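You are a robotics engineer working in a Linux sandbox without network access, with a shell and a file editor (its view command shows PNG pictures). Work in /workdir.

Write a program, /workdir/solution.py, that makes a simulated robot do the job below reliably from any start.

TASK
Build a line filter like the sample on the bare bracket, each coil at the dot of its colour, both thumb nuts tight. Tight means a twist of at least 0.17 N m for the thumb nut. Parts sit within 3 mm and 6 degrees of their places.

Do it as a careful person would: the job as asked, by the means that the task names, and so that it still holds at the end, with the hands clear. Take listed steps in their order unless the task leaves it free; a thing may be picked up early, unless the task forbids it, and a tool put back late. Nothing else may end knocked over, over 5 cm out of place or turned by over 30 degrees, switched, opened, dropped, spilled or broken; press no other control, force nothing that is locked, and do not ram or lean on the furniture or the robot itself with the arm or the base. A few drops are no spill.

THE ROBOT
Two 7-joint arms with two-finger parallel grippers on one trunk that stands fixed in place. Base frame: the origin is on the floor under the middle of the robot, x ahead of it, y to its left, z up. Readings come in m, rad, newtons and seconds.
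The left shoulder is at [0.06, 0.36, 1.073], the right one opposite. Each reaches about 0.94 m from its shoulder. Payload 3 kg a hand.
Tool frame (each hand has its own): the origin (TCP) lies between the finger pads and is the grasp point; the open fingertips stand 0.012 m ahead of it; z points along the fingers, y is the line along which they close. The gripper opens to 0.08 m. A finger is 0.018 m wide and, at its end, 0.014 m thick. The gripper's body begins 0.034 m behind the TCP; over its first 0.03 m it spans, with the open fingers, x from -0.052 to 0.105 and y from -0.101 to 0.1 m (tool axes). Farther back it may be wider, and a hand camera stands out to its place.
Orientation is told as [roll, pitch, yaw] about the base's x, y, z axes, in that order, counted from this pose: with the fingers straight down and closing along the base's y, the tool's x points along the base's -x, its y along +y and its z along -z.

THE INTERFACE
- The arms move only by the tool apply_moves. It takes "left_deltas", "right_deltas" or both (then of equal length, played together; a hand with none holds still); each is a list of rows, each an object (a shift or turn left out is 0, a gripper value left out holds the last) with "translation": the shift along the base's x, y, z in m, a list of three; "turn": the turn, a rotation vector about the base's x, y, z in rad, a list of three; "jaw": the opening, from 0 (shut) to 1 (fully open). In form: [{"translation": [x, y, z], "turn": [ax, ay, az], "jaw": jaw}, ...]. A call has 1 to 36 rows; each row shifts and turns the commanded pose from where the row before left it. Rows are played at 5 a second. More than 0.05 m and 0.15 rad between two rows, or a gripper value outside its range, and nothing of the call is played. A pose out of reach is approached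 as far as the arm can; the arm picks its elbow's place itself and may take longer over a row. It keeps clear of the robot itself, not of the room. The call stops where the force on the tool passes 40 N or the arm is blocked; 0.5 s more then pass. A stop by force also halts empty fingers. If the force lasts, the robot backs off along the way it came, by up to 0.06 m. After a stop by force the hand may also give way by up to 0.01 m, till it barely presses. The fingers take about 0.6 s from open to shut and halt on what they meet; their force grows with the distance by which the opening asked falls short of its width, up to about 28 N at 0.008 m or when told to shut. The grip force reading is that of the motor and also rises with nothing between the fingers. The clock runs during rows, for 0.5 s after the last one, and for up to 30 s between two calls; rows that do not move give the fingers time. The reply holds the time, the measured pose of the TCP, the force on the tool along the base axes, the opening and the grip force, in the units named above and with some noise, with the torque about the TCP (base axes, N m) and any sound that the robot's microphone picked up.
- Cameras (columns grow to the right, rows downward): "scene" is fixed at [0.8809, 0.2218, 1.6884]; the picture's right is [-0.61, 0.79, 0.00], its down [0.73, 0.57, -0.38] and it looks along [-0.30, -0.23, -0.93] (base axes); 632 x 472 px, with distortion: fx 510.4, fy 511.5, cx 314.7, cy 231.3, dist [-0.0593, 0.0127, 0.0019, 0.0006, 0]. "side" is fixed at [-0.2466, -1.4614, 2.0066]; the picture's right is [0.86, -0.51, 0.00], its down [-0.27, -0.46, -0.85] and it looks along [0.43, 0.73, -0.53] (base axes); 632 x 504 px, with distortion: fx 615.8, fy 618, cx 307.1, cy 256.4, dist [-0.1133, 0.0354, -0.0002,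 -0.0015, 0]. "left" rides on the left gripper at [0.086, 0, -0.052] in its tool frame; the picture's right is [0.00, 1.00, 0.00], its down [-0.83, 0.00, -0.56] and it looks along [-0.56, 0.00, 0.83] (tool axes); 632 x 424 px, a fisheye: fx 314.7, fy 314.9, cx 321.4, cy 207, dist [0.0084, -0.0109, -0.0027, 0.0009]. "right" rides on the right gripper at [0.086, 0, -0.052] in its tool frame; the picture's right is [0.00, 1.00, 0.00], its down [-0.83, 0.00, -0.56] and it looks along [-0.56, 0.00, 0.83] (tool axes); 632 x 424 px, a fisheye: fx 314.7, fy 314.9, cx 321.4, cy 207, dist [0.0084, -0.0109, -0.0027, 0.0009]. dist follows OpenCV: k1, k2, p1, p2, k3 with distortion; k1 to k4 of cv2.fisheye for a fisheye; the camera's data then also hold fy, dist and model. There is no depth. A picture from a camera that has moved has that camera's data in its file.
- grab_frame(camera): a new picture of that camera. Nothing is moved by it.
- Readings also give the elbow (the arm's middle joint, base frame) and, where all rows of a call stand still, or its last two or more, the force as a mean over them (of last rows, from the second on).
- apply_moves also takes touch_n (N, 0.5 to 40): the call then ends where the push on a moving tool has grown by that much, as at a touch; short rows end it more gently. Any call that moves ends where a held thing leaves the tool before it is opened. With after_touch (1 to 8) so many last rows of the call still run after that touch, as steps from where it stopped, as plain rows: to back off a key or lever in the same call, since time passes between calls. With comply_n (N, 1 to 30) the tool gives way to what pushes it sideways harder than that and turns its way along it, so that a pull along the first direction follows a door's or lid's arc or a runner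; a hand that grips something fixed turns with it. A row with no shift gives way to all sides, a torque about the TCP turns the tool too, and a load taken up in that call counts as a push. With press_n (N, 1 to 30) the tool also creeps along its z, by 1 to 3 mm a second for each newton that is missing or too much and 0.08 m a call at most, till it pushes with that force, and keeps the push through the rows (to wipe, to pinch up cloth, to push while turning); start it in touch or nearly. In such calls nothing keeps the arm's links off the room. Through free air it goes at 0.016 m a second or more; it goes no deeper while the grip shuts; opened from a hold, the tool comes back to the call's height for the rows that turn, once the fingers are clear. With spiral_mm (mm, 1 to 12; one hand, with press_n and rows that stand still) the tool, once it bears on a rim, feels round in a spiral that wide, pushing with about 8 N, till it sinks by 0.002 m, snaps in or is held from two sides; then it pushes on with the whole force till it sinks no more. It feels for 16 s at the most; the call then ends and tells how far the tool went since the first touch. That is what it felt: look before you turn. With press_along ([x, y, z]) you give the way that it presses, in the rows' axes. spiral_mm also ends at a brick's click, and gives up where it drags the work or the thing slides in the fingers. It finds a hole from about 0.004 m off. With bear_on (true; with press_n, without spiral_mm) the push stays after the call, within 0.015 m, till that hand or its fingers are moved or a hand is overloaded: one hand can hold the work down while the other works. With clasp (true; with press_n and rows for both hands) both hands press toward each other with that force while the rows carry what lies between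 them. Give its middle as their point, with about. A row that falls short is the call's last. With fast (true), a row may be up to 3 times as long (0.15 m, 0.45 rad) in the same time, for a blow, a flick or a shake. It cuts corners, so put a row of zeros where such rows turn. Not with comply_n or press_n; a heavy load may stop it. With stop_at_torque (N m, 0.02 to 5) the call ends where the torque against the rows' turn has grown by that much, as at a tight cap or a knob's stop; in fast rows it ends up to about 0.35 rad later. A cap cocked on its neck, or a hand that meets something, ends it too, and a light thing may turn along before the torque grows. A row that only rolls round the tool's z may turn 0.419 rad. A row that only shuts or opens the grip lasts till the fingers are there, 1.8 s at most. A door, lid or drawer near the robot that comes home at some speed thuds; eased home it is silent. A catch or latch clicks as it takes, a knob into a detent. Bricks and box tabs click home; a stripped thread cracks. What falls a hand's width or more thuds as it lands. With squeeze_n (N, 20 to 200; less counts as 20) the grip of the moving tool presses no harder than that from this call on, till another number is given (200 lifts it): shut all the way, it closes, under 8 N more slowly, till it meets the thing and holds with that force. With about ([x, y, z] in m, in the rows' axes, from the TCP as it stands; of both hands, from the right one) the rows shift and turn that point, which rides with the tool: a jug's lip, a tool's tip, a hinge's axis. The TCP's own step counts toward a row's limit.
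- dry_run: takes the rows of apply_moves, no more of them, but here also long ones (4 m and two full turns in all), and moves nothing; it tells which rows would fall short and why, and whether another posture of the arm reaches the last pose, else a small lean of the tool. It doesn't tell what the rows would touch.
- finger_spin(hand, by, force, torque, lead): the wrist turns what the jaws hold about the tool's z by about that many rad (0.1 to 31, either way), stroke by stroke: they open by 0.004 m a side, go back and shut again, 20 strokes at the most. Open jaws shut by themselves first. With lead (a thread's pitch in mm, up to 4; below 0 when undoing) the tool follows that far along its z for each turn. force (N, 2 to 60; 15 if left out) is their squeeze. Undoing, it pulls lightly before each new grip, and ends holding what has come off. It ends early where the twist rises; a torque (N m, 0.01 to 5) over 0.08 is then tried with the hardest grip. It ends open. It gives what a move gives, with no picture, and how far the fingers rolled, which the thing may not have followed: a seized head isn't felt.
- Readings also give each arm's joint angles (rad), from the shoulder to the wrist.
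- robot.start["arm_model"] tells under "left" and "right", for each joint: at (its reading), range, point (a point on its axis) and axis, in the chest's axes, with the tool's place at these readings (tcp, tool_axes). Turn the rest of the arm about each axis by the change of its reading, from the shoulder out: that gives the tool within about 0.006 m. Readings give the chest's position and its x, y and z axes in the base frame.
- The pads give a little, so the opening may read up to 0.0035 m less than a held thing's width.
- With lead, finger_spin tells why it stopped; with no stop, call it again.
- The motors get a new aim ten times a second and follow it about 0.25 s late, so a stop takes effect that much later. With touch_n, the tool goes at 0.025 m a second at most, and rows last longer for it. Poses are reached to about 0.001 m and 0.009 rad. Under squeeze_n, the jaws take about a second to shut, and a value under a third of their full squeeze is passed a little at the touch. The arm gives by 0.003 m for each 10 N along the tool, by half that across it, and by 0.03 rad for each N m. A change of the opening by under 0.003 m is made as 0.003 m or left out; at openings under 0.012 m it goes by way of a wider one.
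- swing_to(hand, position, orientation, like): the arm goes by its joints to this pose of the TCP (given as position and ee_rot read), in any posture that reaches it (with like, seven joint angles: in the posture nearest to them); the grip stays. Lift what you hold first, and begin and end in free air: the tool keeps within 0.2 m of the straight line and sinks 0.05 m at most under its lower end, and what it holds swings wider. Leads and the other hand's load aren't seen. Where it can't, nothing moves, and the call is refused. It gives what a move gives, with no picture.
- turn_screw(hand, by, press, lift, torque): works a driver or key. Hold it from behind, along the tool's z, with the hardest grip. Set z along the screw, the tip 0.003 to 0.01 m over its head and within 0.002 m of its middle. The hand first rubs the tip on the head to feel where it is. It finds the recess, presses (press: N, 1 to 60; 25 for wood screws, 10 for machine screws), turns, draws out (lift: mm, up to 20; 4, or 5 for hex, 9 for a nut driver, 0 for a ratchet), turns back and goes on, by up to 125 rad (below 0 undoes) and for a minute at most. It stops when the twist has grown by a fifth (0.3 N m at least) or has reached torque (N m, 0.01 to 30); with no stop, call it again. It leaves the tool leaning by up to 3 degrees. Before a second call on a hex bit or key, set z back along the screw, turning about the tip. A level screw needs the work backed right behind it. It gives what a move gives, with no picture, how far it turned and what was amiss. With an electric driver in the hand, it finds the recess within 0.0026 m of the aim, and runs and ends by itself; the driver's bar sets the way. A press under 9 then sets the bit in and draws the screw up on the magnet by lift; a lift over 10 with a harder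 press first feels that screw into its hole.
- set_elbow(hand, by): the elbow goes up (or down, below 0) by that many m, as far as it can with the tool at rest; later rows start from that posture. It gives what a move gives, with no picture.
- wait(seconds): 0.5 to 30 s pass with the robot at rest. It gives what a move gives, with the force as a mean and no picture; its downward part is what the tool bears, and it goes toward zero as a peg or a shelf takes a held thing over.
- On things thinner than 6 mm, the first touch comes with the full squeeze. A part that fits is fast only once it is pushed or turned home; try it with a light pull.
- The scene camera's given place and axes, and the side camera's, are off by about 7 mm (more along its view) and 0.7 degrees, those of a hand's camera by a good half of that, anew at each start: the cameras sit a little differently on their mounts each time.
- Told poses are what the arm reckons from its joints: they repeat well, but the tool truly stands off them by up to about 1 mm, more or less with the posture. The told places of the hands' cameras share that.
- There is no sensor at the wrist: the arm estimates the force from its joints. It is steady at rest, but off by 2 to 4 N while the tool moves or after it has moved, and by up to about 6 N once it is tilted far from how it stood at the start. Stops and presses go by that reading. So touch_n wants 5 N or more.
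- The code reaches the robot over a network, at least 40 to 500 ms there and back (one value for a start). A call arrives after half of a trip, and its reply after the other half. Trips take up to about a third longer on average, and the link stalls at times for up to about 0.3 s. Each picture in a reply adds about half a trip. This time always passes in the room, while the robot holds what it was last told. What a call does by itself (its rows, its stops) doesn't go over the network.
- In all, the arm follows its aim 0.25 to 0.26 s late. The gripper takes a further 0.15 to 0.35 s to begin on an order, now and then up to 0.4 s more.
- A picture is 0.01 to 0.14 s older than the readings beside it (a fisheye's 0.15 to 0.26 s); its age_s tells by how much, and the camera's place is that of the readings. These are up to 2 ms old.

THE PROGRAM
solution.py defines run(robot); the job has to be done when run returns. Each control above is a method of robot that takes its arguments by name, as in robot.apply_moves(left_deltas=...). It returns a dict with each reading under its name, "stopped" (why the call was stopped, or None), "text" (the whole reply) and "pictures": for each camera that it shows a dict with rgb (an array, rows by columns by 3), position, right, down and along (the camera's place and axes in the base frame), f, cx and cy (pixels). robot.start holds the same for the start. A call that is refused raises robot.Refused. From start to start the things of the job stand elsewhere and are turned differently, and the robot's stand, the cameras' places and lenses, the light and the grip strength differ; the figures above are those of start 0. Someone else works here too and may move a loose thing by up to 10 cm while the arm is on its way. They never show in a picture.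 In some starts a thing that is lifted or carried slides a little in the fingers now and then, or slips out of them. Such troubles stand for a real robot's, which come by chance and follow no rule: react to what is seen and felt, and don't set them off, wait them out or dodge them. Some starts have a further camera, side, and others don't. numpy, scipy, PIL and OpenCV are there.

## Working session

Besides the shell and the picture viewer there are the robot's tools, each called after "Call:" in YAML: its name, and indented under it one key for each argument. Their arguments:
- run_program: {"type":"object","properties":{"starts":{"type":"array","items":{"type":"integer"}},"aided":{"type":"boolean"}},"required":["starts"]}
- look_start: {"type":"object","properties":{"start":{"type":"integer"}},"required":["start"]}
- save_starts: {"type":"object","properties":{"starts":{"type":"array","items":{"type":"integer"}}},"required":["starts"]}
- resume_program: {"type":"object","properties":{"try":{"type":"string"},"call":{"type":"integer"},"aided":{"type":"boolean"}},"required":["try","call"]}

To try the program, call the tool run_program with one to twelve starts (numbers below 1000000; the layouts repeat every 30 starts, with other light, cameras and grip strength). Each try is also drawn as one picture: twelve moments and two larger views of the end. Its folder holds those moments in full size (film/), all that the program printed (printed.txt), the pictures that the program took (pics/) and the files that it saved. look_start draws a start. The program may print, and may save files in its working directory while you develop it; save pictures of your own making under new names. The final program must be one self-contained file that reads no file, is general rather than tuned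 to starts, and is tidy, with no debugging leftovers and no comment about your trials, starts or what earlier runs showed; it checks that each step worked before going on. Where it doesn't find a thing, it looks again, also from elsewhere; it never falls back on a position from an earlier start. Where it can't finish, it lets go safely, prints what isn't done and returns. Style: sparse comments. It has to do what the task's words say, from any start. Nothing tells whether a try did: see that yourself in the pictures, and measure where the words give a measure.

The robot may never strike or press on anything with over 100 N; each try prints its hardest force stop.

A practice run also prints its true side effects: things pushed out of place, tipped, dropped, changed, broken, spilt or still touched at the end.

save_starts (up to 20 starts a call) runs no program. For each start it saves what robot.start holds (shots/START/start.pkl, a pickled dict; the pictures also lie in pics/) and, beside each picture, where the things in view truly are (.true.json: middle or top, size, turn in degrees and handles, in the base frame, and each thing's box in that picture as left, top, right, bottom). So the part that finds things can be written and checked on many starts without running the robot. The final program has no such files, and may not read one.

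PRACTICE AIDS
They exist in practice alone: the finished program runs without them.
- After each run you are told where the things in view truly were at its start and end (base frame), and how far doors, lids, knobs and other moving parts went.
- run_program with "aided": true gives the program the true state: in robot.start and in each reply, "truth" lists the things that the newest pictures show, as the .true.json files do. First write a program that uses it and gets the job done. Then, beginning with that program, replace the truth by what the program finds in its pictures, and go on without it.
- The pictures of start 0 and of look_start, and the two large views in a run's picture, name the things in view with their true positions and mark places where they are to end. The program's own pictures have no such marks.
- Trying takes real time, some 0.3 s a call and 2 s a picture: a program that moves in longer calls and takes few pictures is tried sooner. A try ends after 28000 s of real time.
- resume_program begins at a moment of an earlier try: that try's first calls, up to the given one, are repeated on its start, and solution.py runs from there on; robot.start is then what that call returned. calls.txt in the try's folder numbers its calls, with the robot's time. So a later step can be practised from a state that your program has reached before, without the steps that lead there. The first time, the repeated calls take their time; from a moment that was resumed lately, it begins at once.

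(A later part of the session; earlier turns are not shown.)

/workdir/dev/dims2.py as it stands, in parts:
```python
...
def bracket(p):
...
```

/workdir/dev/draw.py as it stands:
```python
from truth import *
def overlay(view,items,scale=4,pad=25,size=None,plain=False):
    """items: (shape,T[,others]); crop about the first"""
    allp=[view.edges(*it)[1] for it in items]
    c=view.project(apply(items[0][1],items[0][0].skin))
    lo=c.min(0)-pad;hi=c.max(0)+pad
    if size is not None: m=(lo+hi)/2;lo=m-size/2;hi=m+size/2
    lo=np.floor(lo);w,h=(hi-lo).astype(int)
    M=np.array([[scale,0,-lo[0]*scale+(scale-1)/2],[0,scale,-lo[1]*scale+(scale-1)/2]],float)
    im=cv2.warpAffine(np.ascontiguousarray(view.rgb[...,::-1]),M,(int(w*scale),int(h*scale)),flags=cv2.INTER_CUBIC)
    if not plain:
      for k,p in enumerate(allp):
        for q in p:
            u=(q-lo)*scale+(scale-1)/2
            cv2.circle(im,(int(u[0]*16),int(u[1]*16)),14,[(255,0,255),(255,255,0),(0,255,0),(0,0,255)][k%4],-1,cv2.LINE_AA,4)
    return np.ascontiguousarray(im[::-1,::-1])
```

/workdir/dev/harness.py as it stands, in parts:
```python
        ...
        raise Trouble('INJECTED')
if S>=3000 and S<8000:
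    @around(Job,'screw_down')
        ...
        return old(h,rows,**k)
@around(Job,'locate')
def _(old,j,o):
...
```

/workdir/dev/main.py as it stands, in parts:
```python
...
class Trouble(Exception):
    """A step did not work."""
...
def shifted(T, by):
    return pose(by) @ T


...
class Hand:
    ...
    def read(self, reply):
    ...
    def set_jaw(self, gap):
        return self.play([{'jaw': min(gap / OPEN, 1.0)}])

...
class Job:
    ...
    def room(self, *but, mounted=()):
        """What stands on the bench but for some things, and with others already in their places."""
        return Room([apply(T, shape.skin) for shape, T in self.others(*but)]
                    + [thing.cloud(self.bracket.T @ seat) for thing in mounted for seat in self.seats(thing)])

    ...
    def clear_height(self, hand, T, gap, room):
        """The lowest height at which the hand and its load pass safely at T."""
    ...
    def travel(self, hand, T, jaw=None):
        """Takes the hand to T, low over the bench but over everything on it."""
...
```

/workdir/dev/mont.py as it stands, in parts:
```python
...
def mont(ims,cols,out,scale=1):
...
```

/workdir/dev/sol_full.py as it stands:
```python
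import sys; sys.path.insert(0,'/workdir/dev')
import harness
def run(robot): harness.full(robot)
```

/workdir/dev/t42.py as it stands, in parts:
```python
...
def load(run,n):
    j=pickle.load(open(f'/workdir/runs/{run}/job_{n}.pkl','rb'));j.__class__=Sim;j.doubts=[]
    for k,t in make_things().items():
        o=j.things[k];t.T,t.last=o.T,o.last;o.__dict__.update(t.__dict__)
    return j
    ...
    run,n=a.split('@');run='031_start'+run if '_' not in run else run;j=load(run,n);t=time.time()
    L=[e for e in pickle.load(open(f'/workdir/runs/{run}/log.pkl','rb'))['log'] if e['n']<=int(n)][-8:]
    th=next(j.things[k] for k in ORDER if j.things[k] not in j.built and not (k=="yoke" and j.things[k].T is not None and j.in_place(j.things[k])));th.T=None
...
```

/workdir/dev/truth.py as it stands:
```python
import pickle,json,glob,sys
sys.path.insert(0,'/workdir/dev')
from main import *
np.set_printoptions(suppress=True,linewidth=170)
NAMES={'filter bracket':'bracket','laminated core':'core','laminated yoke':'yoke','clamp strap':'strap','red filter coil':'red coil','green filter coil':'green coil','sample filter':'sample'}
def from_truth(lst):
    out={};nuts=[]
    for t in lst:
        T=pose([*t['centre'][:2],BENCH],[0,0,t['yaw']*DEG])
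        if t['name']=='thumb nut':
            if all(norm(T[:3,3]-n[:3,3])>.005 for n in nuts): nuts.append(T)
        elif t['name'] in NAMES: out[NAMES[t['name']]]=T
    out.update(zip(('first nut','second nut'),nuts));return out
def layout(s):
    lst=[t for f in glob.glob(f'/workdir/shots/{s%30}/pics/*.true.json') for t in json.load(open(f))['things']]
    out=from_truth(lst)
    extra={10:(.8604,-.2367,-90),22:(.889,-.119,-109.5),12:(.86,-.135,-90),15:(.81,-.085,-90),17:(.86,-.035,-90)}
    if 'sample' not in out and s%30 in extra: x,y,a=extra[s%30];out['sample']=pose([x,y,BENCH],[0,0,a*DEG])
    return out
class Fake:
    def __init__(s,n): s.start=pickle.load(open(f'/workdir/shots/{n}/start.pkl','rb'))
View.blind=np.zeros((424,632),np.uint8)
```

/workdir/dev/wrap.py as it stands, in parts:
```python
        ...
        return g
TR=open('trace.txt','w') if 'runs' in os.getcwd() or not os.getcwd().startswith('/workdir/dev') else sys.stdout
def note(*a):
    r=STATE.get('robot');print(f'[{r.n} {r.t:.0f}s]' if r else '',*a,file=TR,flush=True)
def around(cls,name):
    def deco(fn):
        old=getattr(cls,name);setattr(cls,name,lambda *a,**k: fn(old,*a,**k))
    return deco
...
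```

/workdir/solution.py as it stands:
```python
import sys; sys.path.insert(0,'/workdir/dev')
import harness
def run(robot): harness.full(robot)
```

```bash
cd /workdir/dev; python - <<'E'
s=open('harness.py').read()
s=s.replace("if S>=3000 and S<8000:","if S>=3000 and S<9000:")
s=s.replace("@around(Job,'locate')","""if 8000<=S<9000:
    @around(Job,'mount')
    def _(old,j,h,goal):
        th=h.load;done=STATE.setdefault('dropped',[])
        if th.name not in('strap','first nut') or th.name in done: return old(j,h,goal)
        done.append(th.name)
        far=np.sign(j.bracket.T[0,1]);T=shifted(goal@inv(h.held),j.bracket.T[:3,1]*far*(.036 if th.round else .05)+j.bracket.T[:3,0]*rng.uniform(-.02,.02))
        T=shifted(T,(j.clear_height(h,T,h.gap,j.room())-T[2,3])*Z);j.travel(h,T);h.load=None;h.set_jaw(h.gap+.01)
        note('INJECT drop',th.name);raise Trouble('INJECTED '+th.name)
@around(Job,'locate')""")
open('harness.py','w').write(s)
E
cp sol_full.py ../solution.py; python -c "import main"
```

```text
(no output)
```

Call:
run_program:
  starts: [8028,8024,8019,8001,212,215,217,222,225,233,237,239]
  aided: true

```text
start 8028: the program ran to its end; ended at 1416 s after 603 calls; force stops 1, the hardest at 40 N; side effects: none; picture: runs/033_start8028/film.png
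truly, at the start (base frame, m): filter bracket middle [0.614, 0.089, 0.81], turned -82.0 degrees; laminated core middle [0.642, 0.237, 0.788], turned -11.0 degrees; laminated yoke middle [0.759, -0.063, 0.767], turned -68.0 degrees; clamp strap middle [0.742, 0.035, 0.764], turned 142.0 degrees; red filter coil middle [0.619, -0.093, 0.78], turned 120.0 degrees; green filter coil middle [0.754, 0.139, 0.78], turned -1.0 degrees; thumb nut middle [0.641, -0.179, 0.766], turned 37.0 degrees; thumb nut middle [0.567, -0.212, 0.766], turned -59.0 degrees; copper coil middle [0.852, 0.14, 0.778], turned -125.0 degrees; choke core middle [0.856, 0.153, 0.778], turned -125.0 degrees; copper coil middle [0.866, 0.161, 0.778], turned -125.0 degrees; sample filter middle [0.747, -0.21, 0.827], turned -94.0 degrees; steel yoke middle [0.881, 0.135, 0.778], turned -125.0 degrees; copper coil middle [0.865, 0.071, 0.778], turned -70.0 degrees; choke core middle [0.865, 0.058, 0.778], turned -70.0 degrees; copper coil middle [0.873, 0.048, 0.778], turned -70.0 degrees
truly, at the end (base frame, m): filter bracket middle [0.61, 0.099, 0.81], turned -81.0 degrees; laminated core middle [0.61, 0.099, 0.804], turned -81.0 degrees; laminated yoke middle [0.61, 0.099, 0.839], turned 99.0 degrees; clamp strap middle [0.61, 0.099, 0.845], turned 99.0 degrees; red filter coil middle [0.606, 0.123, 0.81], turned 99.0 degrees; green filter coil middle [0.615, 0.076, 0.81], turned -81.0 degrees; thumb nut middle [0.602, 0.15, 0.86], turned 4.0 degrees; thumb nut middle [0.618, 0.049, 0.86], turned -20.0 degrees
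Trouble: INJECTED strap
Trouble: something is in the way of the left hand
Trouble: the strap slipped out of the fingers
Trouble: INJECTED first nut
Trouble: the first nut slipped out of the fingers
Trouble: the fingers got no good hold on the first nut
Trouble: the first nut does not lie where and how it was taken to
The filter is built and both nuts are tight.

start 8024: the program ran to its end; ended at 832 s after 385 calls; force stops 0; side effects: none; picture: runs/033_start8024/film.png
truly, at the start (base frame, m): filter bracket middle [0.651, 0.212, 0.81], turned -100.0 degrees; laminated core middle [0.562, 0.288, 0.788], turned -94.0 degrees; laminated yoke middle [0.778, 0.088, 0.767], turned 50.0 degrees; clamp strap middle [0.766, 0.299, 0.764], turned -102.0 degrees; red filter coil middle [0.644, 0.057, 0.78], turned 13.0 degrees; green filter coil middle [0.745, 0.411, 0.78], turned 165.0 degrees; thumb nut middle [0.586, -0.037, 0.766], turned 153.0 degrees; thumb nut middle [0.602, -0.087, 0.766], turned -151.0 degrees; sample filter middle [0.745, -0.042, 0.827], turned -79.0 degrees; mobile phone middle [0.912, -0.206, 0.765], turned -71.0 degrees; flat screwdriver middle [0.933, -0.02, 0.772], turned 5.0 degrees; copper coil middle [0.852, 0.29, 0.778], turned -125.0 degrees; choke core middle [0.856, 0.303, 0.778], turned -125.0 degrees; copper coil middle [0.866, 0.311, 0.778], turned -125.0 degrees
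truly, at the end (base frame, m): filter bracket middle [0.651, 0.212, 0.81], turned -100.0 degrees; laminated core middle [0.651, 0.212, 0.804], turned -99.0 degrees; laminated yoke middle [0.651, 0.212, 0.839], turned 81.0 degrees; clamp strap middle [0.807, 0.183, 0.764], turned -103.0 degrees; red filter coil middle [0.655, 0.236, 0.81], turned 81.0 degrees; green filter coil middle [0.647, 0.189, 0.81], turned 80.0 degrees; thumb nut middle [0.586, -0.037, 0.766], turned 153.0 degrees; thumb nut middle [0.602, -0.087, 0.766], turned -151.0 degrees
Trouble: INJECTED strap
Trouble: something is in the way of the left hand
Trouble: something is in the way of the left hand
Trouble: something is in the way of the left hand
Trouble: something is in the way of the left hand
Trouble: something is in the way of the left hand
Trouble: something is in the way of the left hand
Not mounted: strap, first nut, second nut

start 8019: the program ran to its end; ended at 1813 s after 702 calls; force stops 0; side effects: none; picture: runs/033_start8019/film.png
truly, at the start (base frame, m): filter bracket middle [0.625, 0.043, 0.81], turned 79.0 degrees; laminated core middle [0.691, 0.172, 0.788], turned -23.0 degrees; laminated yoke middle [0.756, -0.091, 0.767], turned 16.0 degrees; clamp strap middle [0.741, 0.005, 0.764], turned -65.0 degrees; red filter coil middle [0.628, -0.099, 0.78], turned -180.0 degrees; green filter coil middle [0.584, 0.201, 0.78], turned 39.0 degrees; thumb nut middle [0.671, -0.152, 0.766], turned -81.0 degrees; thumb nut middle [0.611, -0.178, 0.766], turned -102.0 degrees; sample filter middle [0.759, -0.253, 0.827], turned -89.0 degrees
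truly, at the end (base frame, m): filter bracket middle [0.625, 0.043, 0.81], turned 79.0 degrees; laminated core middle [0.626, 0.043, 0.804], turned -101.0 degrees; laminated yoke middle [0.625, 0.043, 0.839], turned 79.0 degrees; clamp strap middle [0.625, 0.043, 0.845], turned -101.0 degrees; red filter coil middle [0.621, 0.019, 0.81], turned 79.0 degrees; green filter coil middle [0.63, 0.067, 0.81], turned -101.0 degrees; thumb nut middle [0.616, -0.007, 0.86], turned -99.0 degrees; thumb nut middle [0.635, 0.093, 0.86], turned -138.0 degrees
Trouble: the yoke is not seen in its place
Trouble: INJECTED strap
Trouble: the strap does not lie where and how it was taken to
Trouble: no hand can get at the strap
Trouble: no hand can get at the strap
Trouble: no hand can get at the strap
Trouble: no hand can get at the strap
Trouble: INJECTED first nut
Trouble: the first nut slipped out of the fingers
The filter is built and both nuts are tight.

start 8001: the program ran to its end; ended at 1039 s after 491 calls; force stops 0; side effects: none; picture: runs/033_start8001/film.png
truly, at the start (base frame, m): filter bracket middle [0.64, 0.046, 0.81], turned -92.0 degrees; laminated core middle [0.799, -0.022, 0.788], turned -115.0 degrees; laminated yoke middle [0.725, -0.062, 0.767], turned -116.0 degrees; clamp strap middle [0.754, 0.18, 0.764], turned -168.0 degrees; red filter coil middle [0.655, -0.088, 0.78], turned -131.0 degrees; green filter coil middle [0.659, 0.273, 0.78], turned -128.0 degrees; thumb nut middle [0.677, -0.178, 0.766], turned -102.0 degrees; thumb nut middle [0.727, -0.246, 0.766], turned 161.0 degrees; sample filter middle [0.81, -0.185, 0.827], turned -90.0 degrees
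truly, at the end (base frame, m): filter bracket middle [0.639, 0.045, 0.81], turned -92.0 degrees; laminated core middle [0.639, 0.045, 0.804], turned -92.0 degrees; laminated yoke middle [0.639, 0.045, 0.839], turned -92.0 degrees; clamp strap middle [0.639, 0.045, 0.845], turned 88.0 degrees; red filter coil middle [0.64, 0.069, 0.81], turned -92.0 degrees; green filter coil middle [0.638, 0.02, 0.81], turned 88.0 degrees; thumb nut middle [0.641, 0.096, 0.86], turned 162.0 degrees; thumb nut middle [0.637, -0.006, 0.86], turned -160.0 degrees
Trouble: the core slipped out of the fingers
Trouble: the red coil does not lie where and how it was taken to
Trouble: INJECTED strap
Trouble: it is not clear how the strap sits in the fingers
Trouble: INJECTED first nut
The filter is built and both nuts are tight.

start 212: the program ran to its end; ended at 1069 s after 365 calls; force stops 0; side effects: none; picture: runs/033_start212/film.png
truly, at the start (base frame, m): filter bracket middle [0.623, 0.17, 0.81], turned -178.0 degrees; laminated core middle [0.652, 0.306, 0.788], turned -150.0 degrees; laminated yoke middle [0.671, -0.02, 0.767], turned -64.0 degrees; clamp strap middle [0.749, 0.127, 0.764], turned -92.0 degrees; red filter coil middle [0.648, 0.065, 0.78], turned -44.0 degrees; green filter coil middle [0.721, 0.408, 0.78], turned 156.0 degrees; thumb nut middle [0.573, -0.087, 0.766], turned -99.0 degrees; thumb nut middle [0.585, 0.041, 0.766], turned -92.0 degrees; sample filter middle [0.76, -0.085, 0.827], turned -90.0 degrees; choke core middle [0.856, 0.253, 0.778], turned -125.0 degrees; copper coil middle [0.852, 0.24, 0.778], turned -125.0 degrees; copper coil middle [0.866, 0.261, 0.778], turned -125.0 degrees; steel yoke middle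 [0.881, 0.235, 0.778], turned -125.0 degrees; copper coil middle [0.865, 0.171, 0.778], turned -70.0 degrees; choke core middle [0.865, 0.158, 0.778], turned -70.0 degrees; copper coil middle [0.873, 0.148, 0.778], turned -70.0 degrees
truly, at the end (base frame, m): filter bracket middle [0.623, 0.169, 0.81], turned -178.0 degrees; laminated core middle [0.623, 0.169, 0.804], turned -179.0 degrees; laminated yoke middle [0.624, 0.168, 0.839], turned -179.0 degrees; clamp strap middle [0.623, 0.169, 0.845], turned -179.0 degrees; red filter coil middle [0.647, 0.169, 0.81], turned -179.0 degrees; green filter coil middle [0.599, 0.168, 0.81], turned -179.0 degrees; thumb nut middle [0.572, 0.167, 0.856], turned -139.0 degrees; thumb nut middle [0.674, 0.17, 0.856], turned -109.0 degrees
Trouble: the green coil does not lie where and how it was taken to
The filter is built and both nuts are tight.

start 215: the program ran to its end; ended at 1015 s after 393 calls; force stops 0; side effects: none; picture: runs/033_start215/film.png
truly, at the start (base frame, m): filter bracket middle [0.604, 0.247, 0.81], turned -93.0 degrees; laminated core middle [0.562, 0.396, 0.788], turned 88.0 degrees; laminated yoke middle [0.759, 0.155, 0.767], turned 175.0 degrees; clamp strap middle [0.724, 0.24, 0.764], turned -136.0 degrees; red filter coil middle [0.595, 0.094, 0.78], turned 112.0 degrees; green filter coil middle [0.704, 0.433, 0.78], turned 154.0 degrees; thumb nut middle [0.618, 0.002, 0.766], turned -105.0 degrees; thumb nut middle [0.664, 0.088, 0.766], turned 107.0 degrees; sample filter middle [0.762, -0.001, 0.827], turned -91.0 degrees
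truly, at the end (base frame, m): filter bracket middle [0.603, 0.246, 0.81], turned -93.0 degrees; laminated core middle [0.602, 0.246, 0.804], turned 87.0 degrees; laminated yoke middle [0.603, 0.246, 0.839], turned -93.0 degrees; clamp strap middle [0.603, 0.245, 0.845], turned 87.0 degrees; red filter coil middle [0.604, 0.27, 0.81], turned 87.0 degrees; green filter coil middle [0.601, 0.222, 0.81], turned 87.0 degrees; thumb nut middle [0.605, 0.297, 0.856], turned 135.0 degrees; thumb nut middle [0.6, 0.195, 0.856], turned -21.0 degrees
Trouble: the second nut slipped out of the fingers
Trouble: the second nut slipped out of the fingers
The filter is built and both nuts are tight.

start 217: the program ran to its end; ended at 745 s after 284 calls; force stops 0; side effects: none; picture: runs/033_start217/film.png
truly, at the start (base frame, m): filter bracket middle [0.679, 0.054, 0.81], turned -97.0 degrees; laminated core middle [0.745, 0.179, 0.788], turned 24.0 degrees; laminated yoke middle [0.69, -0.22, 0.767], turned 18.0 degrees; clamp strap middle [0.807, 0.054, 0.764], turned 84.0 degrees; red filter coil middle [0.712, -0.096, 0.78], turned -78.0 degrees; green filter coil middle [0.639, 0.294, 0.78], turned -92.0 degrees; thumb nut middle [0.635, -0.163, 0.766], turned -54.0 degrees; thumb nut middle [0.653, -0.076, 0.766], turned 27.0 degrees; choke core middle [0.906, 0.153, 0.778], turned -125.0 degrees; copper coil middle [0.902, 0.14, 0.778], turned -125.0 degrees; copper coil middle [0.916, 0.161, 0.778], turned -125.0 degrees; steel yoke middle [0.931, 0.135, 0.778], turned -125.0 degrees; copper coil middle [0.915, 0.071, 0.778], turned -70.0 degrees; choke core middle [0.915, 0.058, 0.778], turned -70.0 degrees; sample filter middle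 [0.81, -0.185, 0.827], turned -90.0 degrees; copper coil middle [0.923, 0.048, 0.778], turned -70.0 degrees
truly, at the end (base frame, m): filter bracket middle [0.679, 0.054, 0.81], turned -97.0 degrees; laminated core middle [0.679, 0.054, 0.804], turned -97.0 degrees; laminated yoke middle [0.679, 0.054, 0.839], turned 83.0 degrees; clamp strap middle [0.679, 0.055, 0.845], turned 83.0 degrees; red filter coil middle [0.682, 0.078, 0.81], turned -97.0 degrees; green filter coil middle [0.677, 0.03, 0.81], turned -97.0 degrees; thumb nut middle [0.685, 0.105, 0.856], turned -11.0 degrees; thumb nut middle [0.673, 0.004, 0.856], turned 10.0 degrees
The filter is built and both nuts are tight.

start 222: the program ran to its end; ended at 817 s after 330 calls; force stops 0; side effects: none; picture: runs/033_start222/film.png
truly, at the start (base frame, m): filter bracket middle [0.72, 0.114, 0.81], turned -87.0 degrees; laminated core middle [0.757, 0.372, 0.788], turned -142.0 degrees; laminated yoke middle [0.826, 0.046, 0.767], turned 79.0 degrees; clamp strap middle [0.837, 0.166, 0.764], turned 76.0 degrees; red filter coil middle [0.71, -0.035, 0.78], turned -74.0 degrees; green filter coil middle [0.8, 0.303, 0.78], turned -129.0 degrees; thumb nut middle [0.719, -0.152, 0.766], turned 178.0 degrees; thumb nut middle [0.702, -0.086, 0.766], turned 176.0 degrees; sample filter middle [0.853, -0.123, 0.827], turned -93.0 degrees; choke core middle [0.956, 0.203, 0.778], turned -125.0 degrees; copper coil middle [0.952, 0.19, 0.778], turned -125.0 degrees; copper coil middle [0.966, 0.211, 0.778], turned -125.0 degrees
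truly, at the end (base frame, m): filter bracket middle [0.718, 0.114, 0.81], turned -88.0 degrees; laminated core middle [0.718, 0.113, 0.804], turned -88.0 degrees; laminated yoke middle [0.718, 0.114, 0.839], turned 92.0 degrees; clamp strap middle [0.718, 0.114, 0.845], turned 93.0 degrees; red filter coil middle [0.717, 0.137, 0.81], turned -88.0 degrees; green filter coil middle [0.719, 0.089, 0.81], turned 92.0 degrees; thumb nut middle [0.72, 0.063, 0.856], turned -137.0 degrees; thumb nut middle [0.716, 0.165, 0.856], turned 112.0 degrees
Trouble: the yoke slipped out of the fingers
The filter is built and both nuts are tight.

start 225: the program ran to its end; ended at 701 s after 280 calls; force stops 0; side effects: none; picture: runs/033_start225/film.png
truly, at the start (base frame, m): filter bracket middle [0.676, 0.213, 0.81], turned -77.0 degrees; laminated core middle [0.813, 0.32, 0.788], turned -105.0 degrees; laminated yoke middle [0.721, 0.038, 0.767], turned -83.0 degrees; clamp strap middle [0.768, 0.152, 0.764], turned -90.0 degrees; red filter coil middle [0.626, 0.05, 0.78], turned -65.0 degrees; green filter coil middle [0.683, 0.341, 0.78], turned 111.0 degrees; thumb nut middle [0.639, -0.039, 0.766], turned 25.0 degrees; thumb nut middle [0.715, -0.036, 0.766], turned -139.0 degrees; sample filter middle [0.799, -0.037, 0.827], turned -94.0 degrees; mobile phone middle [0.962, -0.206, 0.765], turned -71.0 degrees; flat screwdriver middle [0.983, -0.02, 0.772], turned 5.0 degrees; choke core middle [0.906, 0.303, 0.778], turned -125.0 degrees; copper coil middle [0.902, 0.29, 0.778], turned -125.0 degrees; copper coil middle [0.916, 0.311, 0.778], turned -125.0 degrees
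truly, at the end (base frame, m): filter bracket middle [0.672, 0.211, 0.81], turned -77.0 degrees; laminated core middle [0.671, 0.211, 0.804], turned -78.0 degrees; laminated yoke middle [0.671, 0.211, 0.839], turned 102.0 degrees; clamp strap middle [0.671, 0.211, 0.845], turned -78.0 degrees; red filter coil middle [0.666, 0.234, 0.81], turned -78.0 degrees; green filter coil middle [0.676, 0.187, 0.81], turned 102.0 degrees; thumb nut middle [0.683, 0.161, 0.856], turned -84.0 degrees; thumb nut middle [0.661, 0.261, 0.856], turned -105.0 degrees
The filter is built and both nuts are tight.

start 233: the program ran to its end; ended at 1028 s after 502 calls; force stops 0; side effects: none; picture: runs/033_start233/film.png
truly, at the start (base frame, m): filter bracket middle [0.703, 0.143, 0.81], turned -84.0 degrees; laminated core middle [0.758, 0.321, 0.788], turned -66.0 degrees; laminated yoke middle [0.734, -0.124, 0.767], turned 84.0 degrees; clamp strap middle [0.833, 0.066, 0.764], turned -91.0 degrees; red filter coil middle [0.714, -0.05, 0.78], turned -6.0 degrees; green filter coil middle [0.824, 0.255, 0.78], turned 33.0 degrees; thumb nut middle [0.665, -0.079, 0.766], turned -74.0 degrees; thumb nut middle [0.779, -0.041, 0.766], turned -27.0 degrees; sample filter middle [0.821, -0.161, 0.827], turned -94.0 degrees; choke core middle [0.956, 0.203, 0.778], turned -125.0 degrees; copper coil middle [0.952, 0.19, 0.778], turned -125.0 degrees
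truly, at the end (base frame, m): filter bracket middle [0.696, 0.143, 0.81], turned -87.0 degrees; laminated core middle [0.697, 0.142, 0.804], turned -87.0 degrees; laminated yoke middle [0.697, 0.143, 0.839], turned -87.0 degrees; clamp strap middle [0.697, 0.142, 0.845], turned -87.0 degrees; red filter coil middle [0.695, 0.166, 0.81], turned 93.0 degrees; green filter coil middle [0.698, 0.118, 0.81], turned -87.0 degrees; thumb nut middle [0.694, 0.194, 0.856], turned -86.0 degrees; thumb nut middle [0.699, 0.092, 0.856], turned 47.0 degrees
Trouble: the strap does not lie where and how it was taken to
Trouble: the strap slipped out of the fingers
The filter is built and both nuts are tight.

start 237: the program ran to its end; ended at 1268 s after 537 calls; force stops 0; side effects: none; picture: runs/033_start237/film.png
truly, at the start (base frame, m): filter bracket middle [0.675, 0.115, 0.81], turned -3.0 degrees; laminated core middle [0.69, 0.224, 0.788], turned 147.0 degrees; laminated yoke middle [0.84, -0.006, 0.767], turned -90.0 degrees; clamp strap middle [0.809, 0.208, 0.764], turned 112.0 degrees; red filter coil middle [0.629, 0.019, 0.78], turned 32.0 degrees; green filter coil middle [0.697, 0.336, 0.78], turned 172.0 degrees; thumb nut middle [0.692, -0.111, 0.766], turned 180.0 degrees; thumb nut middle [0.712, -0.156, 0.766], turned -165.0 degrees; sample filter middle [0.81, -0.135, 0.827], turned -90.0 degrees; flat screwdriver middle [0.983, -0.12, 0.772], turned 5.0 degrees; mobile phone middle [0.962, -0.306, 0.765], turned -71.0 degrees; copper coil middle [0.902, 0.19, 0.778], turned -125.0 degrees; choke core middle [0.906, 0.203, 0.778], turned -125.0 degrees; copper coil middle [0.916, 0.211, 0.778], turned -125.0 degrees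; copper coil middle [0.915, 0.121, 0.778], turned -70.0 degrees; choke core middle [0.915, 0.108, 0.778], turned -70.0 degrees
truly, at the end (base frame, m): filter bracket middle [0.675, 0.115, 0.81], turned -3.0 degrees; laminated core middle [0.675, 0.115, 0.804], turned 176.0 degrees; laminated yoke middle [0.675, 0.114, 0.839], turned -4.0 degrees; clamp strap middle [0.674, 0.115, 0.845], turned 177.0 degrees; red filter coil middle [0.651, 0.116, 0.81], turned -4.0 degrees; green filter coil middle [0.699, 0.114, 0.81], turned -4.0 degrees; thumb nut middle [0.624, 0.118, 0.856], turned 132.0 degrees; thumb nut middle [0.726, 0.112, 0.856], turned -2.0 degrees
Trouble: the core slipped out of the fingers
Trouble: the left hand did not get through
Trouble: the left hand did not get through
Trouble: no hand can get at the yoke
Trouble: the yoke slipped out of the fingers
The filter is built and both nuts are tight.

start 239: the program ran to its end; ended at 881 s after 383 calls; force stops 0; side effects: none; picture: runs/033_start239/film.png
truly, at the start (base frame, m): filter bracket middle [0.598, 0.031, 0.81], turned -88.0 degrees; laminated core middle [0.684, -0.105, 0.788], turned 78.0 degrees; laminated yoke middle [0.59, -0.276, 0.767], turned -66.0 degrees; clamp strap middle [0.743, 0.0, 0.764], turned 23.0 degrees; red filter coil middle [0.616, -0.096, 0.78], turned -62.0 degrees; green filter coil middle [0.612, 0.168, 0.78], turned -88.0 degrees; thumb nut middle [0.636, -0.156, 0.766], turned -155.0 degrees; thumb nut middle [0.661, -0.237, 0.766], turned -83.0 degrees; sample filter middle [0.76, -0.235, 0.827], turned -90.0 degrees
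truly, at the end (base frame, m): filter bracket middle [0.598, 0.031, 0.81], turned -88.0 degrees; laminated core middle [0.599, 0.031, 0.804], turned 92.0 degrees; laminated yoke middle [0.599, 0.031, 0.839], turned -88.0 degrees; clamp strap middle [0.599, 0.031, 0.845], turned -88.0 degrees; red filter coil middle [0.598, 0.055, 0.81], turned -88.0 degrees; green filter coil middle [0.6, 0.007, 0.81], turned -88.0 degrees; thumb nut middle [0.596, 0.082, 0.856], turned -6.0 degrees; thumb nut middle [0.6, -0.02, 0.856], turned -163.0 degrees
Trouble: the red coil slipped out of the fingers
Trouble: the yoke is not seen in its place
The filter is built and both nuts are tight.
```

```bash
cd /workdir/dev; python su.py 033 | cut -c1-300
```

```text
== 033_start212
[77] green coil l c0.0 #14F [80]!!the green coil does not lie where and how it was taken to {F }
== 033_start215
{F }
[134] yoke l c0.0 DOWN(L0 tip0 up1) z5.3
[260] second nut l c0.4 [269]!!the second nut slipped out of the fingers
[299] second nut l c0.4 [308]!!the second nut slipped out of the fingers
== 033_start217
[128] strap l c4.4 at50,-0,15, w29 L10 T0 o41 IN
== 033_start222
[75] green coil l c0.0 #15load[0.6,-0.1,4.1,0.0,0.2,0.1,0.85] IN
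[100] yoke l c3.2 at0,0,14, w62 L10 T0 o74 [108]!!the yoke slipped out of the fingers
[138] yoke l c3.2 at0,0,14, w62 L10 T0 o74 DOWN(L10 tip0 up1)
[174] strap l c2.0 at0,-0,14, w29 L0 T2 o42 IN
== 033_start225
[50] red coil l c0.0 #12load[1.1,0.2,2.6,-0.3,-0.7,-0.0,0.76] IN
[94] yoke l c0.4 DOWN(L0 tip0 up1)
[108] yoke l c0.0 #19load[0.6,-0.0,8.3,0.3,-0.2,-0.0,0.61] IN
[133] strap l c2.8 at-50,-0,14, w29 L0 T0 o41 IN
== 033_start233
[26] strap l c4.9 at50,-0,15, w29 L10 T2 o42 #8F [30]!!the strap does not lie where and how it was taken to
[60] DRAG strap right 15.8 40 [-0.03   0.052  0.   ]
[102] strap l c6.8 at50,-0,16, w29 L15 T2 o80 [111]!!the strap slipped out of the fingers
[141] core l c0.8 #36load[-2.9,-0.2,1.1,0.0,-3.7,-0.1,0.79] IN
[189] green coil l c0.0 low! low! low! #43load[0.6,-0.2,2.7,0.2,0.7,-0.1,0.85] IN
[229] yoke r c0.4 DOWN(L0 tip0 up1)
[269] strap l c5.7 at-26,-0,16, w29 L15 T2 o80 #50load[0.7,-0.2,2.4,0.0,-6.3,0.1,0.77] IN
== 033_start237
{F yoke:[881 -30 771]up[0  1 0]} {T yoke:[876 -32 767]up[0  08 06]}
[52] DRAG yoke none
[52] core l c0.8 [61]!!the core slipped out of the fingers {T core:[612 198 771]up[0  1 0] yoke:[876 -32 767]up[0  08 06]} T:core [0.592 0.218 0.771] 44.0 90 [0.76 0.782]
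[91] DRAG yoke none
[91] core l c3.2 at-0,5,44, w62 L30 T0 o74 DOWN(L60 tip0 up1) [101]!!the left hand did not get through DOWN(L60 tip0 up1) [104]!!the left hand did not get through DOWN(L60 tip0 up1)
[141] DRAG yoke none
[165] DRAG yoke none
[188] DRAG yoke none
[214] DRAG yoke none [214]!!no hand can get at the yoke
[244] yoke l c6.2 at18,-0,16, w22 L25 T4 o80 DOWN(L25 tip0 up1)
[257] yoke r c1.4 [268]!!the yoke slipped out of the fingers
[298] yoke r c1.4 DOWN(L0 tip0 up1)
[311] yoke l c0.0 #63load[0.0,-0.0,2.3,0.1,-0.2,0.0,0.59] #64load[0.0,0.0,3.0,-0.1,-0.1,-0.1,0.59] IN
[442] second nut r c0.4 DOWN(L0 tip0 up1)
== 033_start239
[26] core r c0.8.. #10load[-2.7,-0.0,1.7,-0.1,-3.4,-0.1,0.59] IN
[65] red coil r c0.0 [74]!!the red coil slipped out of the fingers
[151] yoke r c0.0 IN [176]!!the yoke is not seen in its place T:yoke [0.601 0.031 0.839] -88.0 0 [0.832 0.846]
== 033_start8001
[26] core r c1.4 [36]!!the core slipped out of the fingers
[66] core r c1.4 #18load[-0.9,-0.5,4.7,-0.1,5.7,0.2,0.65] IN
[89] red coil r c0.0 #20F [92]!!the red coil does not lie where and how it was taken to
[149] green coil l c0.0 #33load[0.8,-0.1,4.2,0.0,0.4,0.1,0.85] IN
[173] yoke r c1.9 at0,10,15, w62 L10 T0 o74 DOWN(L10 tip0 up1)
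[210] strap l c0.3
[222] INJECT drop strap [222]!!INJECTED strap {T strap:[735 37 769]up[ 0  0 -1]} T:yoke [0.639 0.045 0.839] -92.0 0 [0.832 0.846] T:strap [0.734 0.038 0.764] 85.0 180 [0.76 0.769]
[253] DRAG strap left 1.9 10 [0.052 0.03  0.   ] {T strap:[778 59 769]up[0  0 -1]} T:strap [0.777 0.059 0.764] 85.0 180 [0.76 0.769]
[295] strap l c6.4 at26,0,-7, w29 L45 T0 o41 DOWN(L60 tip75 up1)
[309] strap l c0.7 [320]!!it is not clear how the strap sits in the fingers DOWN(L0 tip0 up1)
[380] first nut r c0.4
[390] INJECT drop first nut [390]!!INJECTED first nut T:nut [0.678 0.097 0.78] -1.0 0 [0.774 0.787]
[420] first nut l c2.5 at0,-0,14, w24 L10 T0 o36 DOWN(L10 tip0 up1)
== 033_start8019
[53] red coil r c0.0 DOWN(L0 tip0 up1)
[116] yoke r c0.5 DOWN(L0 tip0 up1)
[132] yoke r c1.0 #20load[-2.9,0.1,4.4,-0.1,3.7,0.6,0.67] low! [158]!!the yoke is not seen in its place T:yoke [0.625 0.039 0.839] 79.0 0 [0.832 0.846]
[190] yoke r c0.0 #31load[0.2,-0.1,2.5,-0.1,-0.5,0.1,0.6] IN
[220] strap l c0.3
[232] INJECT drop strap [232]!!INJECTED strap {T strap:[704 15 769]up[ 0 0 -1]} T:yoke [0.625 0.043 0.839] 79.0 0 [0.832 0.846] T:strap [0.704 0.014 0.764] -101.0 180 [0.76 0.769]
[264] DRAG strap right 2.1 10 [ 0.052 -0.03   0.   ] {T strap:[726 3 769]up[ 0 0 -1]} T:strap [0.726 0.002 0.764] -104.0 180 [0.76 0.769]
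[310] DRAG strap right 1.4 0 [ 0.03  -0.018  0.   ] {T strap:[753 -11 769]up[ 0 0 -1]} T:strap [0.752 -0.012 0.764] -100.0 180 [0.76 0.769]
[356] strap l c6.8 at26,-0,-7, w29 L45 T0 o41 DOWN(L60 tip75 up1)
[370] strap r c0.6 #61F [374]!!the strap does not lie where and how it was taken to {T strap:[890 -65 791]up[ 03  1  01]}
[404] DRAG strap none
[404] DRAG strap none [404]!!no hand can get at the strap {T strap:[894 -64 780]up[01 -1  0 ]}
[432] DRAG strap none
[432] DRAG strap none [432]!!no hand can get at the strap
[460] DRAG strap none
[460] DRAG strap none [460]!!no hand can get at the strap {T strap:[880 -65 795]up[ 02  1  0 ]}
[488] DRAG strap none
[488] DRAG strap none [488]!!no hand can get at the strap
[541] first nut r c0.4
[554] INJECT drop first nut [554]!!INJECTED first nut T:nut [0.675 0.101 0.78] 163.0 0 [0.774 0.787]
[588] first nut l c1.5 DOWN(L10 tip0 up1)
[603] first nut l c0.4 [612]!!the first nut slipped out of the fingers
== 033_start8024
[121] strap l c0.3
[132] INJECT drop strap [132]!!INJECTED strap {T strap:[808 183 769]up[0 0 -1]} T:yoke [0.651 0.212 0.839] 81.0 0 [0.832 0.846] T:strap [0.807 0.183 0.764] -103.0 180 [0.76 0.769]
[162] strap l c6.6 at-26,-0,-7, w29 L45 T0 o41 [168]!!something is in the way of the left hand {T strap:[808 183 770]up[ 0  0 -1]}
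[198] strap l c6.9 at26,0,-7, w29 L45 T0 o41 [204]!!something is in the way of the left hand
[235] strap l c8.6 at-26,-0,-7, w29 L45 T0 o41 [241]!!something is in the way of the left hand {T strap:[808 183 769]up[ 0 0 -1]}
[271] strap l c9.2 at26,-0,-7, w29 L45 T0 o41 [277]!!something is in the way of the left hand {T strap:[808 183 770]up[0 0 -1]}
[309] strap l c10.6 at-26,-0,-7, w29 L45 T0 o41 [315]!!something is in the way of the left hand {F strap:[808 183 769]up[ 0 0 -1]}
[374] strap l c10.9 at26,-0,-6, w29 L45 T0 o41 [380]!!something is in the way of the left hand
== 033_start8028
[72] green coil l c0.0 #15load[0.4,0.1,2.5,-0.2,-0.1,0.0,0.82] IN
[125] strap l c0.7
[136] INJECT drop strap [136]!!INJECTED strap {T strap:[702 101 769]up[ 0 0 -1]} T:yoke [0.614 0.089 0.839] 98.0 0 [0.832 0.846] T:strap [0.702 0.101 0.764] 99.0 180 [0.76 0.769]
[168] DRAG strap left 1.6 10 [0.06 0.   0.  ] {T strap:[755 99 769]up[ 0  0 -1]} T:strap [0.755 0.099 0.764] 95.0 180 [0.76 0.769]
[212] strap l c6.3 at26,0,-7, w29 L45 T0 o41 [220]!!something is in the way of the left hand
[253] strap l c8.3 at26,0,-7, w29 L45 T0 o41 DOWN(L60 tip75 up1)
[269] strap l c0.3 [278]!!the strap slipped out of the fingers
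[335] first nut r c0.4
[348] INJECT drop first nut [348]!!INJECTED first nut T:nut [0.657 0.046 0.78] 44.0 0 [0.774 0.787]
[380] first nut l c2.5 at0,-0,15, w24 L10 T0 o36 DOWN(L10 tip0 up1)
[396] first nut l c0.4 [405]!!the first nut slipped out of the fingers {T nut:[674 50 773]up[ 0  0 -1]} T:nut [0.675 0.05 0.766] 88.0 180 [0.76 0.773]
[437] first nut r c7.8 at0,0,-3, w24 L40 T2 o80 STOP(stopped in row 1 (right hand): the force on the tool ) [446]!!the fingers got no good hold on the first nut
[478] first nut r c1.8 at0,-0,15, w24 L0 T0 o36 [483]!!the first nut does not lie where and how it was taken to {T nut:[677 23 773]up[ 0  0 -1]}
[515] first nut r c5.1 at0,0,-3, w24 L40 T0 o36 DOWN(L30 tip20 up0)
[530] first nut l c1.9 at2,2,14, w24 L15 T0 o36 DOWN(L50 tip25 up1)
```

```bash
cd /workdir/runs; grep -n "OFF\|STOP" 033_start237/trace.txt 033_start8024/trace.txt 033_start8028/trace.txt | grep -v twist | cut -c1-330 | sed 's/033_start//; s/trace.txt//' | head -16; grep -n "SETDOWN core" 033_start237/trace.txt; grep "^\[\(356\|36.\|37.\|404\|519\|51.\|52.\) " 033_start8019/trace.txt | cut -c1-260
```

```text
237/:7:[61 156s] STOP apply_moves stopped in row 5 (left hand): the held thing left the tool; the commanded pose is now the measured one
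237/:16:[100 240s]    OFF None [-3.2  2.3  4.5] [-0.198  0.048  0.093] spare [0.3298 1.0343] q [1.899, 1.719, -1.257, 2.302, 2.482, 0.572, -3.637] F [1.3, -3.4, -0.8]
237/:17:[101 240s]    OFF None [-3.1  1.1  5. ] [-0.178  0.049  0.084] spare [0.3298 1.0343] q [1.902, 1.724, -1.257, 2.3, 2.47, 0.572, -3.644] F [0.4, -2.6, -1.0]
237/:20:[103 242s]    OFF None [ -2.9 -47.3   5.8] [-0.147  0.038  0.016] spare [0.3405 1.0241] q [1.897, 1.733, -1.25, 2.299, 2.449, 0.552, -3.637] F [-0.3, -1.9, -1.3]
237/:21:[104 243s]    OFF None [ -2.5 -44.3   6.1] [-0.137  0.044  0.025] spare [0.3405 1.0241] q [1.892, 1.73, -1.25, 2.297, 2.428, 0.546, -3.63] F [-0.3, -2.4, -0.8]
237/:24:[107 254s]    OFF None [-2.2 -1.8 -1.1] [-0.002 -0.01  -0.001] spare [0.2121 0.3661] q [0.644, 0.73, -0.705, 1.951, 1.717, 1.37, 0.693] F [-3.1, -0.3, 1.8]
237/:74:[268 601s] STOP apply_moves stopped in row 8 (right hand): the held thing left the tool; the commanded pose is now the measured one
237/:90:[335 734s]    OFF None [-1.4  1.  -9. ] [0.008 0.    0.006] spare [0.1268 1.8128] q [0.216, 0.625, 0.106, 1.688, -0.094, 0.841, 0.325] F [1.2, 0.8, -0.6]
8024/:21:[71 137s]    OFF None [-0.5  0.8 -3. ] [-0.  0.  0.] spare [0.1984 2.1302] q [0.089, 0.49, 0.134, 1.998, -0.091, 0.658, -1.456] F [-0.1, -1.0, -1.0]
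8024/:55:[167 304s]    OFF stopped in row 6 (left hand): the force on the tool changed by as much as was asked; the commanded pose now lies on the row's line, as far along as the tool got [ 1.1  1.4 16.6] [-0.003 -0.008 -0.001] spare [0.0094 0.72  ] q [-0.035, 1.26, 0.136, 0.803, 0.658, 1.328, 1.112] F [0.4, 0.
8024/:56:[168 306s]    OFF stopped in row 3 (left hand): the force on the tool changed by as much as was asked; the commanded pose now lies on the row's line, as far along as the tool got [ 0.9  1.8 16.7] [-0.    -0.008  0.001] spare [0.0094 0.72  ] q [-0.037, 1.257, 0.138, 0.808, 0.658, 1.325, 1.112] F [-0.1, 
8024/:64:[203 385s]    OFF None [1.9 0.8 4.9] [-0.005 -0.019 -0.002] spare [0.0078 2.2969] q [0.356, 1.307, 0.188, 0.747, -0.976, 1.403, -1.04] F [-0.8, -2.5, 1.5]
8024/:66:[204 386s]    OFF None [2.6 1.7 4.3] [-0.004 -0.009  0.004] spare [0.0078 2.2969] q [0.361, 1.339, 0.188, 0.691, -0.965, 1.428, -1.065] F [-1.9, -3.4, 1.9]
8024/:72:[208 395s]    OFF None [ -5.8  -2.6 -11.5] [-0.012  0.    -0.016] spare [0.3922 2.4454] q [-0.368, -0.393, -0.005, 2.71, 0.014, 0.829, -0.4] F [-0.7, -2.9, 0.3]
8024/:101:[240 467s]    OFF stopped in row 7 (left hand): the force on the tool changed by as much as was asked; the commanded pose now lies on the row's line, as far along as the tool got [ 1.   0.1 13.1] [-0.003 -0.006  0.002] spare [0.0093 0.7198] q [-0.091, 1.278, 0.265, 0.805, 0.534, 1.299, 1.145] F [0.1, 
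8024/:103:[241 468s]    OFF stopped in row 3 (left hand): the force on the tool changed by as much as was asked; the commanded pose now lies on the row's line, as far along as the tool got [ 1.3  0.2 11.4] [-0.002 -0.002 -0.001] spare [0.0093 0.7198] q [-0.089, 1.29, 0.264, 0.787, 0.532, 1.307, 1.15] F [-0.4, 0
15:[99 234s] SETDOWN core L60 tip0 up1 [620. 208. 760.][ 0.  0. 96.]
19:[102 241s] SETDOWN core L60 tip0 up1 [620. 264. 760.][  0.   -0.  100.8]
23:[105 244s] SETDOWN core L60 tip0 up1 [676. 208. 760.][-0.  -0.  10.7]
[356 854s] LOCATE True 36s cpu [(True, np.float64(0.76)), (True, np.float64(0.7599))] -1.0 sample:[760, -253, 760] bracket:[626, 44, 760] first nut:[671, -151, 760] second nut:[611, -178, 760] strap:[753, -11, 769]up[ 0. -0. -1.] yoke:[626, 44, 832]
[356 854s]    TRUTH laminated yoke [0.625, 0.043, 0.839] 79.0 0 [0.832, 0.846]
[356 854s]    TRUTH clamp strap [0.752, -0.012, 0.764] -100.0 180 [0.76, 0.769]
[356 854s] PICK strap left cost 6.8 at [26. -0. -7.] w 0.029 lean 45 tilt 0 open 41 from [ 0.753 -0.011  0.769]
[360 895s]   #60 refit strap True [-1.6 -0.6 -0.1][-0.  0. -0.] [  0.71 162.  ] 
[365 905s]   gap 0.0284
[365 905s] SETDOWN strap L60 tip75 up1 [760. -16. 760.][ 0.  0. 96.]
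[368 916s]     set_down stop [1.6 0.1 0.7]
[370 920s] PICK strap right cost 0.6 at [ 0.  0. 13.] w 0.029 lean 0 tilt 0 open 41 from [ 0.76  -0.016  0.76 ]
[374 933s]   #61 refit strap False [0. 0. 0.][0. 0. 0.] [ -0.03 142.  ] 
[374 933s] TROUBLE the strap does not lie where and how it was taken to
[404 1004s] LOCATE True 76s cpu [(True, np.float64(0.76)), (True, np.float64(0.7599))] -1.0 sample:[759, -253, 760] bracket:[625, 44, 760] first nut:[671, -152, 760] second nut:[611, -178, 760] strap:[890, -65, 791]up[ 0.3  1.  -0.1] yoke:[626, 44, 832]
[404 1004s]    TRUTH laminated yoke [0.625, 0.043, 0.839] 79.0 0 [0.832, 0.846]
[404 1004s] DRAG strap none
[404 1004s] DRAG strap none
[404 1004s] TROUBLE no hand can get at the strap
[516 1364s] LOCATE True 101s cpu [(True, np.float64(0.76)), (True, np.float64(0.7599))] -1.0 sample:[759, -252, 760] bracket:[626, 44, 760] first nut:[671, -151, 760] second nut:[611, -178, 760] strap:[773, 56, 760] yoke:[626, 44, 832]
[516 1364s]    TRUTH laminated yoke [0.625, 0.043, 0.839] 79.0 0 [0.832, 0.846]
[516 1364s] PICK strap left cost 0.4 at [ 0.  0. 13.] w 0.029 lean 0 tilt 0 open 41 from [0.773 0.056 0.76 ]
[520 1402s]   #102 refit strap True [-1.8  0.5 -0.4][0. 0. 0.] [  0.73 142.  ] 
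[525 1412s]   gap 0.0284
[528 1416s]   #103 load [ 0.4 -0.1  1. ] [ 0.1  1.4 -0.3] [ 0.66 87.  ]
[528 1416s]   #103 refit bracket True [-1.7  0.2 -0.5][-0.  -0.   0.1] [  0.76 184.  ] 
```

```bash
cd /workdir/dev; export OMP_NUM_THREADS=1; cat > t48.py <<'E'
from draw import *;from mont import mont
ims=[]
def add(run,idx):
    log=pickle.load(open(f'/workdir/runs/{run}/log.pkl','rb'))['log']
    for i in idx(log):
        im=np.ascontiguousarray(log[i]['view'].rgb[::-1,::-1,::-1]);im=cv2.resize(im,None,fx=.8,fy=.8,interpolation=cv2.INTER_AREA)
        cv2.putText(im,f"{run[9:]} {i} {log[i]['tag']}",(3,12),0,0.45,(255,0,255),1); ims.append(im)
    return log
L=add('033_start237',lambda l:[4,5])
print([(t['centre'],t['yaw'],t.get('tilt')) for e in L[:8] for t in e['truth'] if t['name']=='laminated yoke'][:1])
add('033_start8024',lambda l:[i for i,e in enumerate(l) if 162<e['n']<168])
add('033_start8019',lambda l:[61,66,67])
mont(ims,3,'v.png')
E
python t48.py
```

```text
[([0.84, -0.006, 0.767], -90.0, 0)]
```

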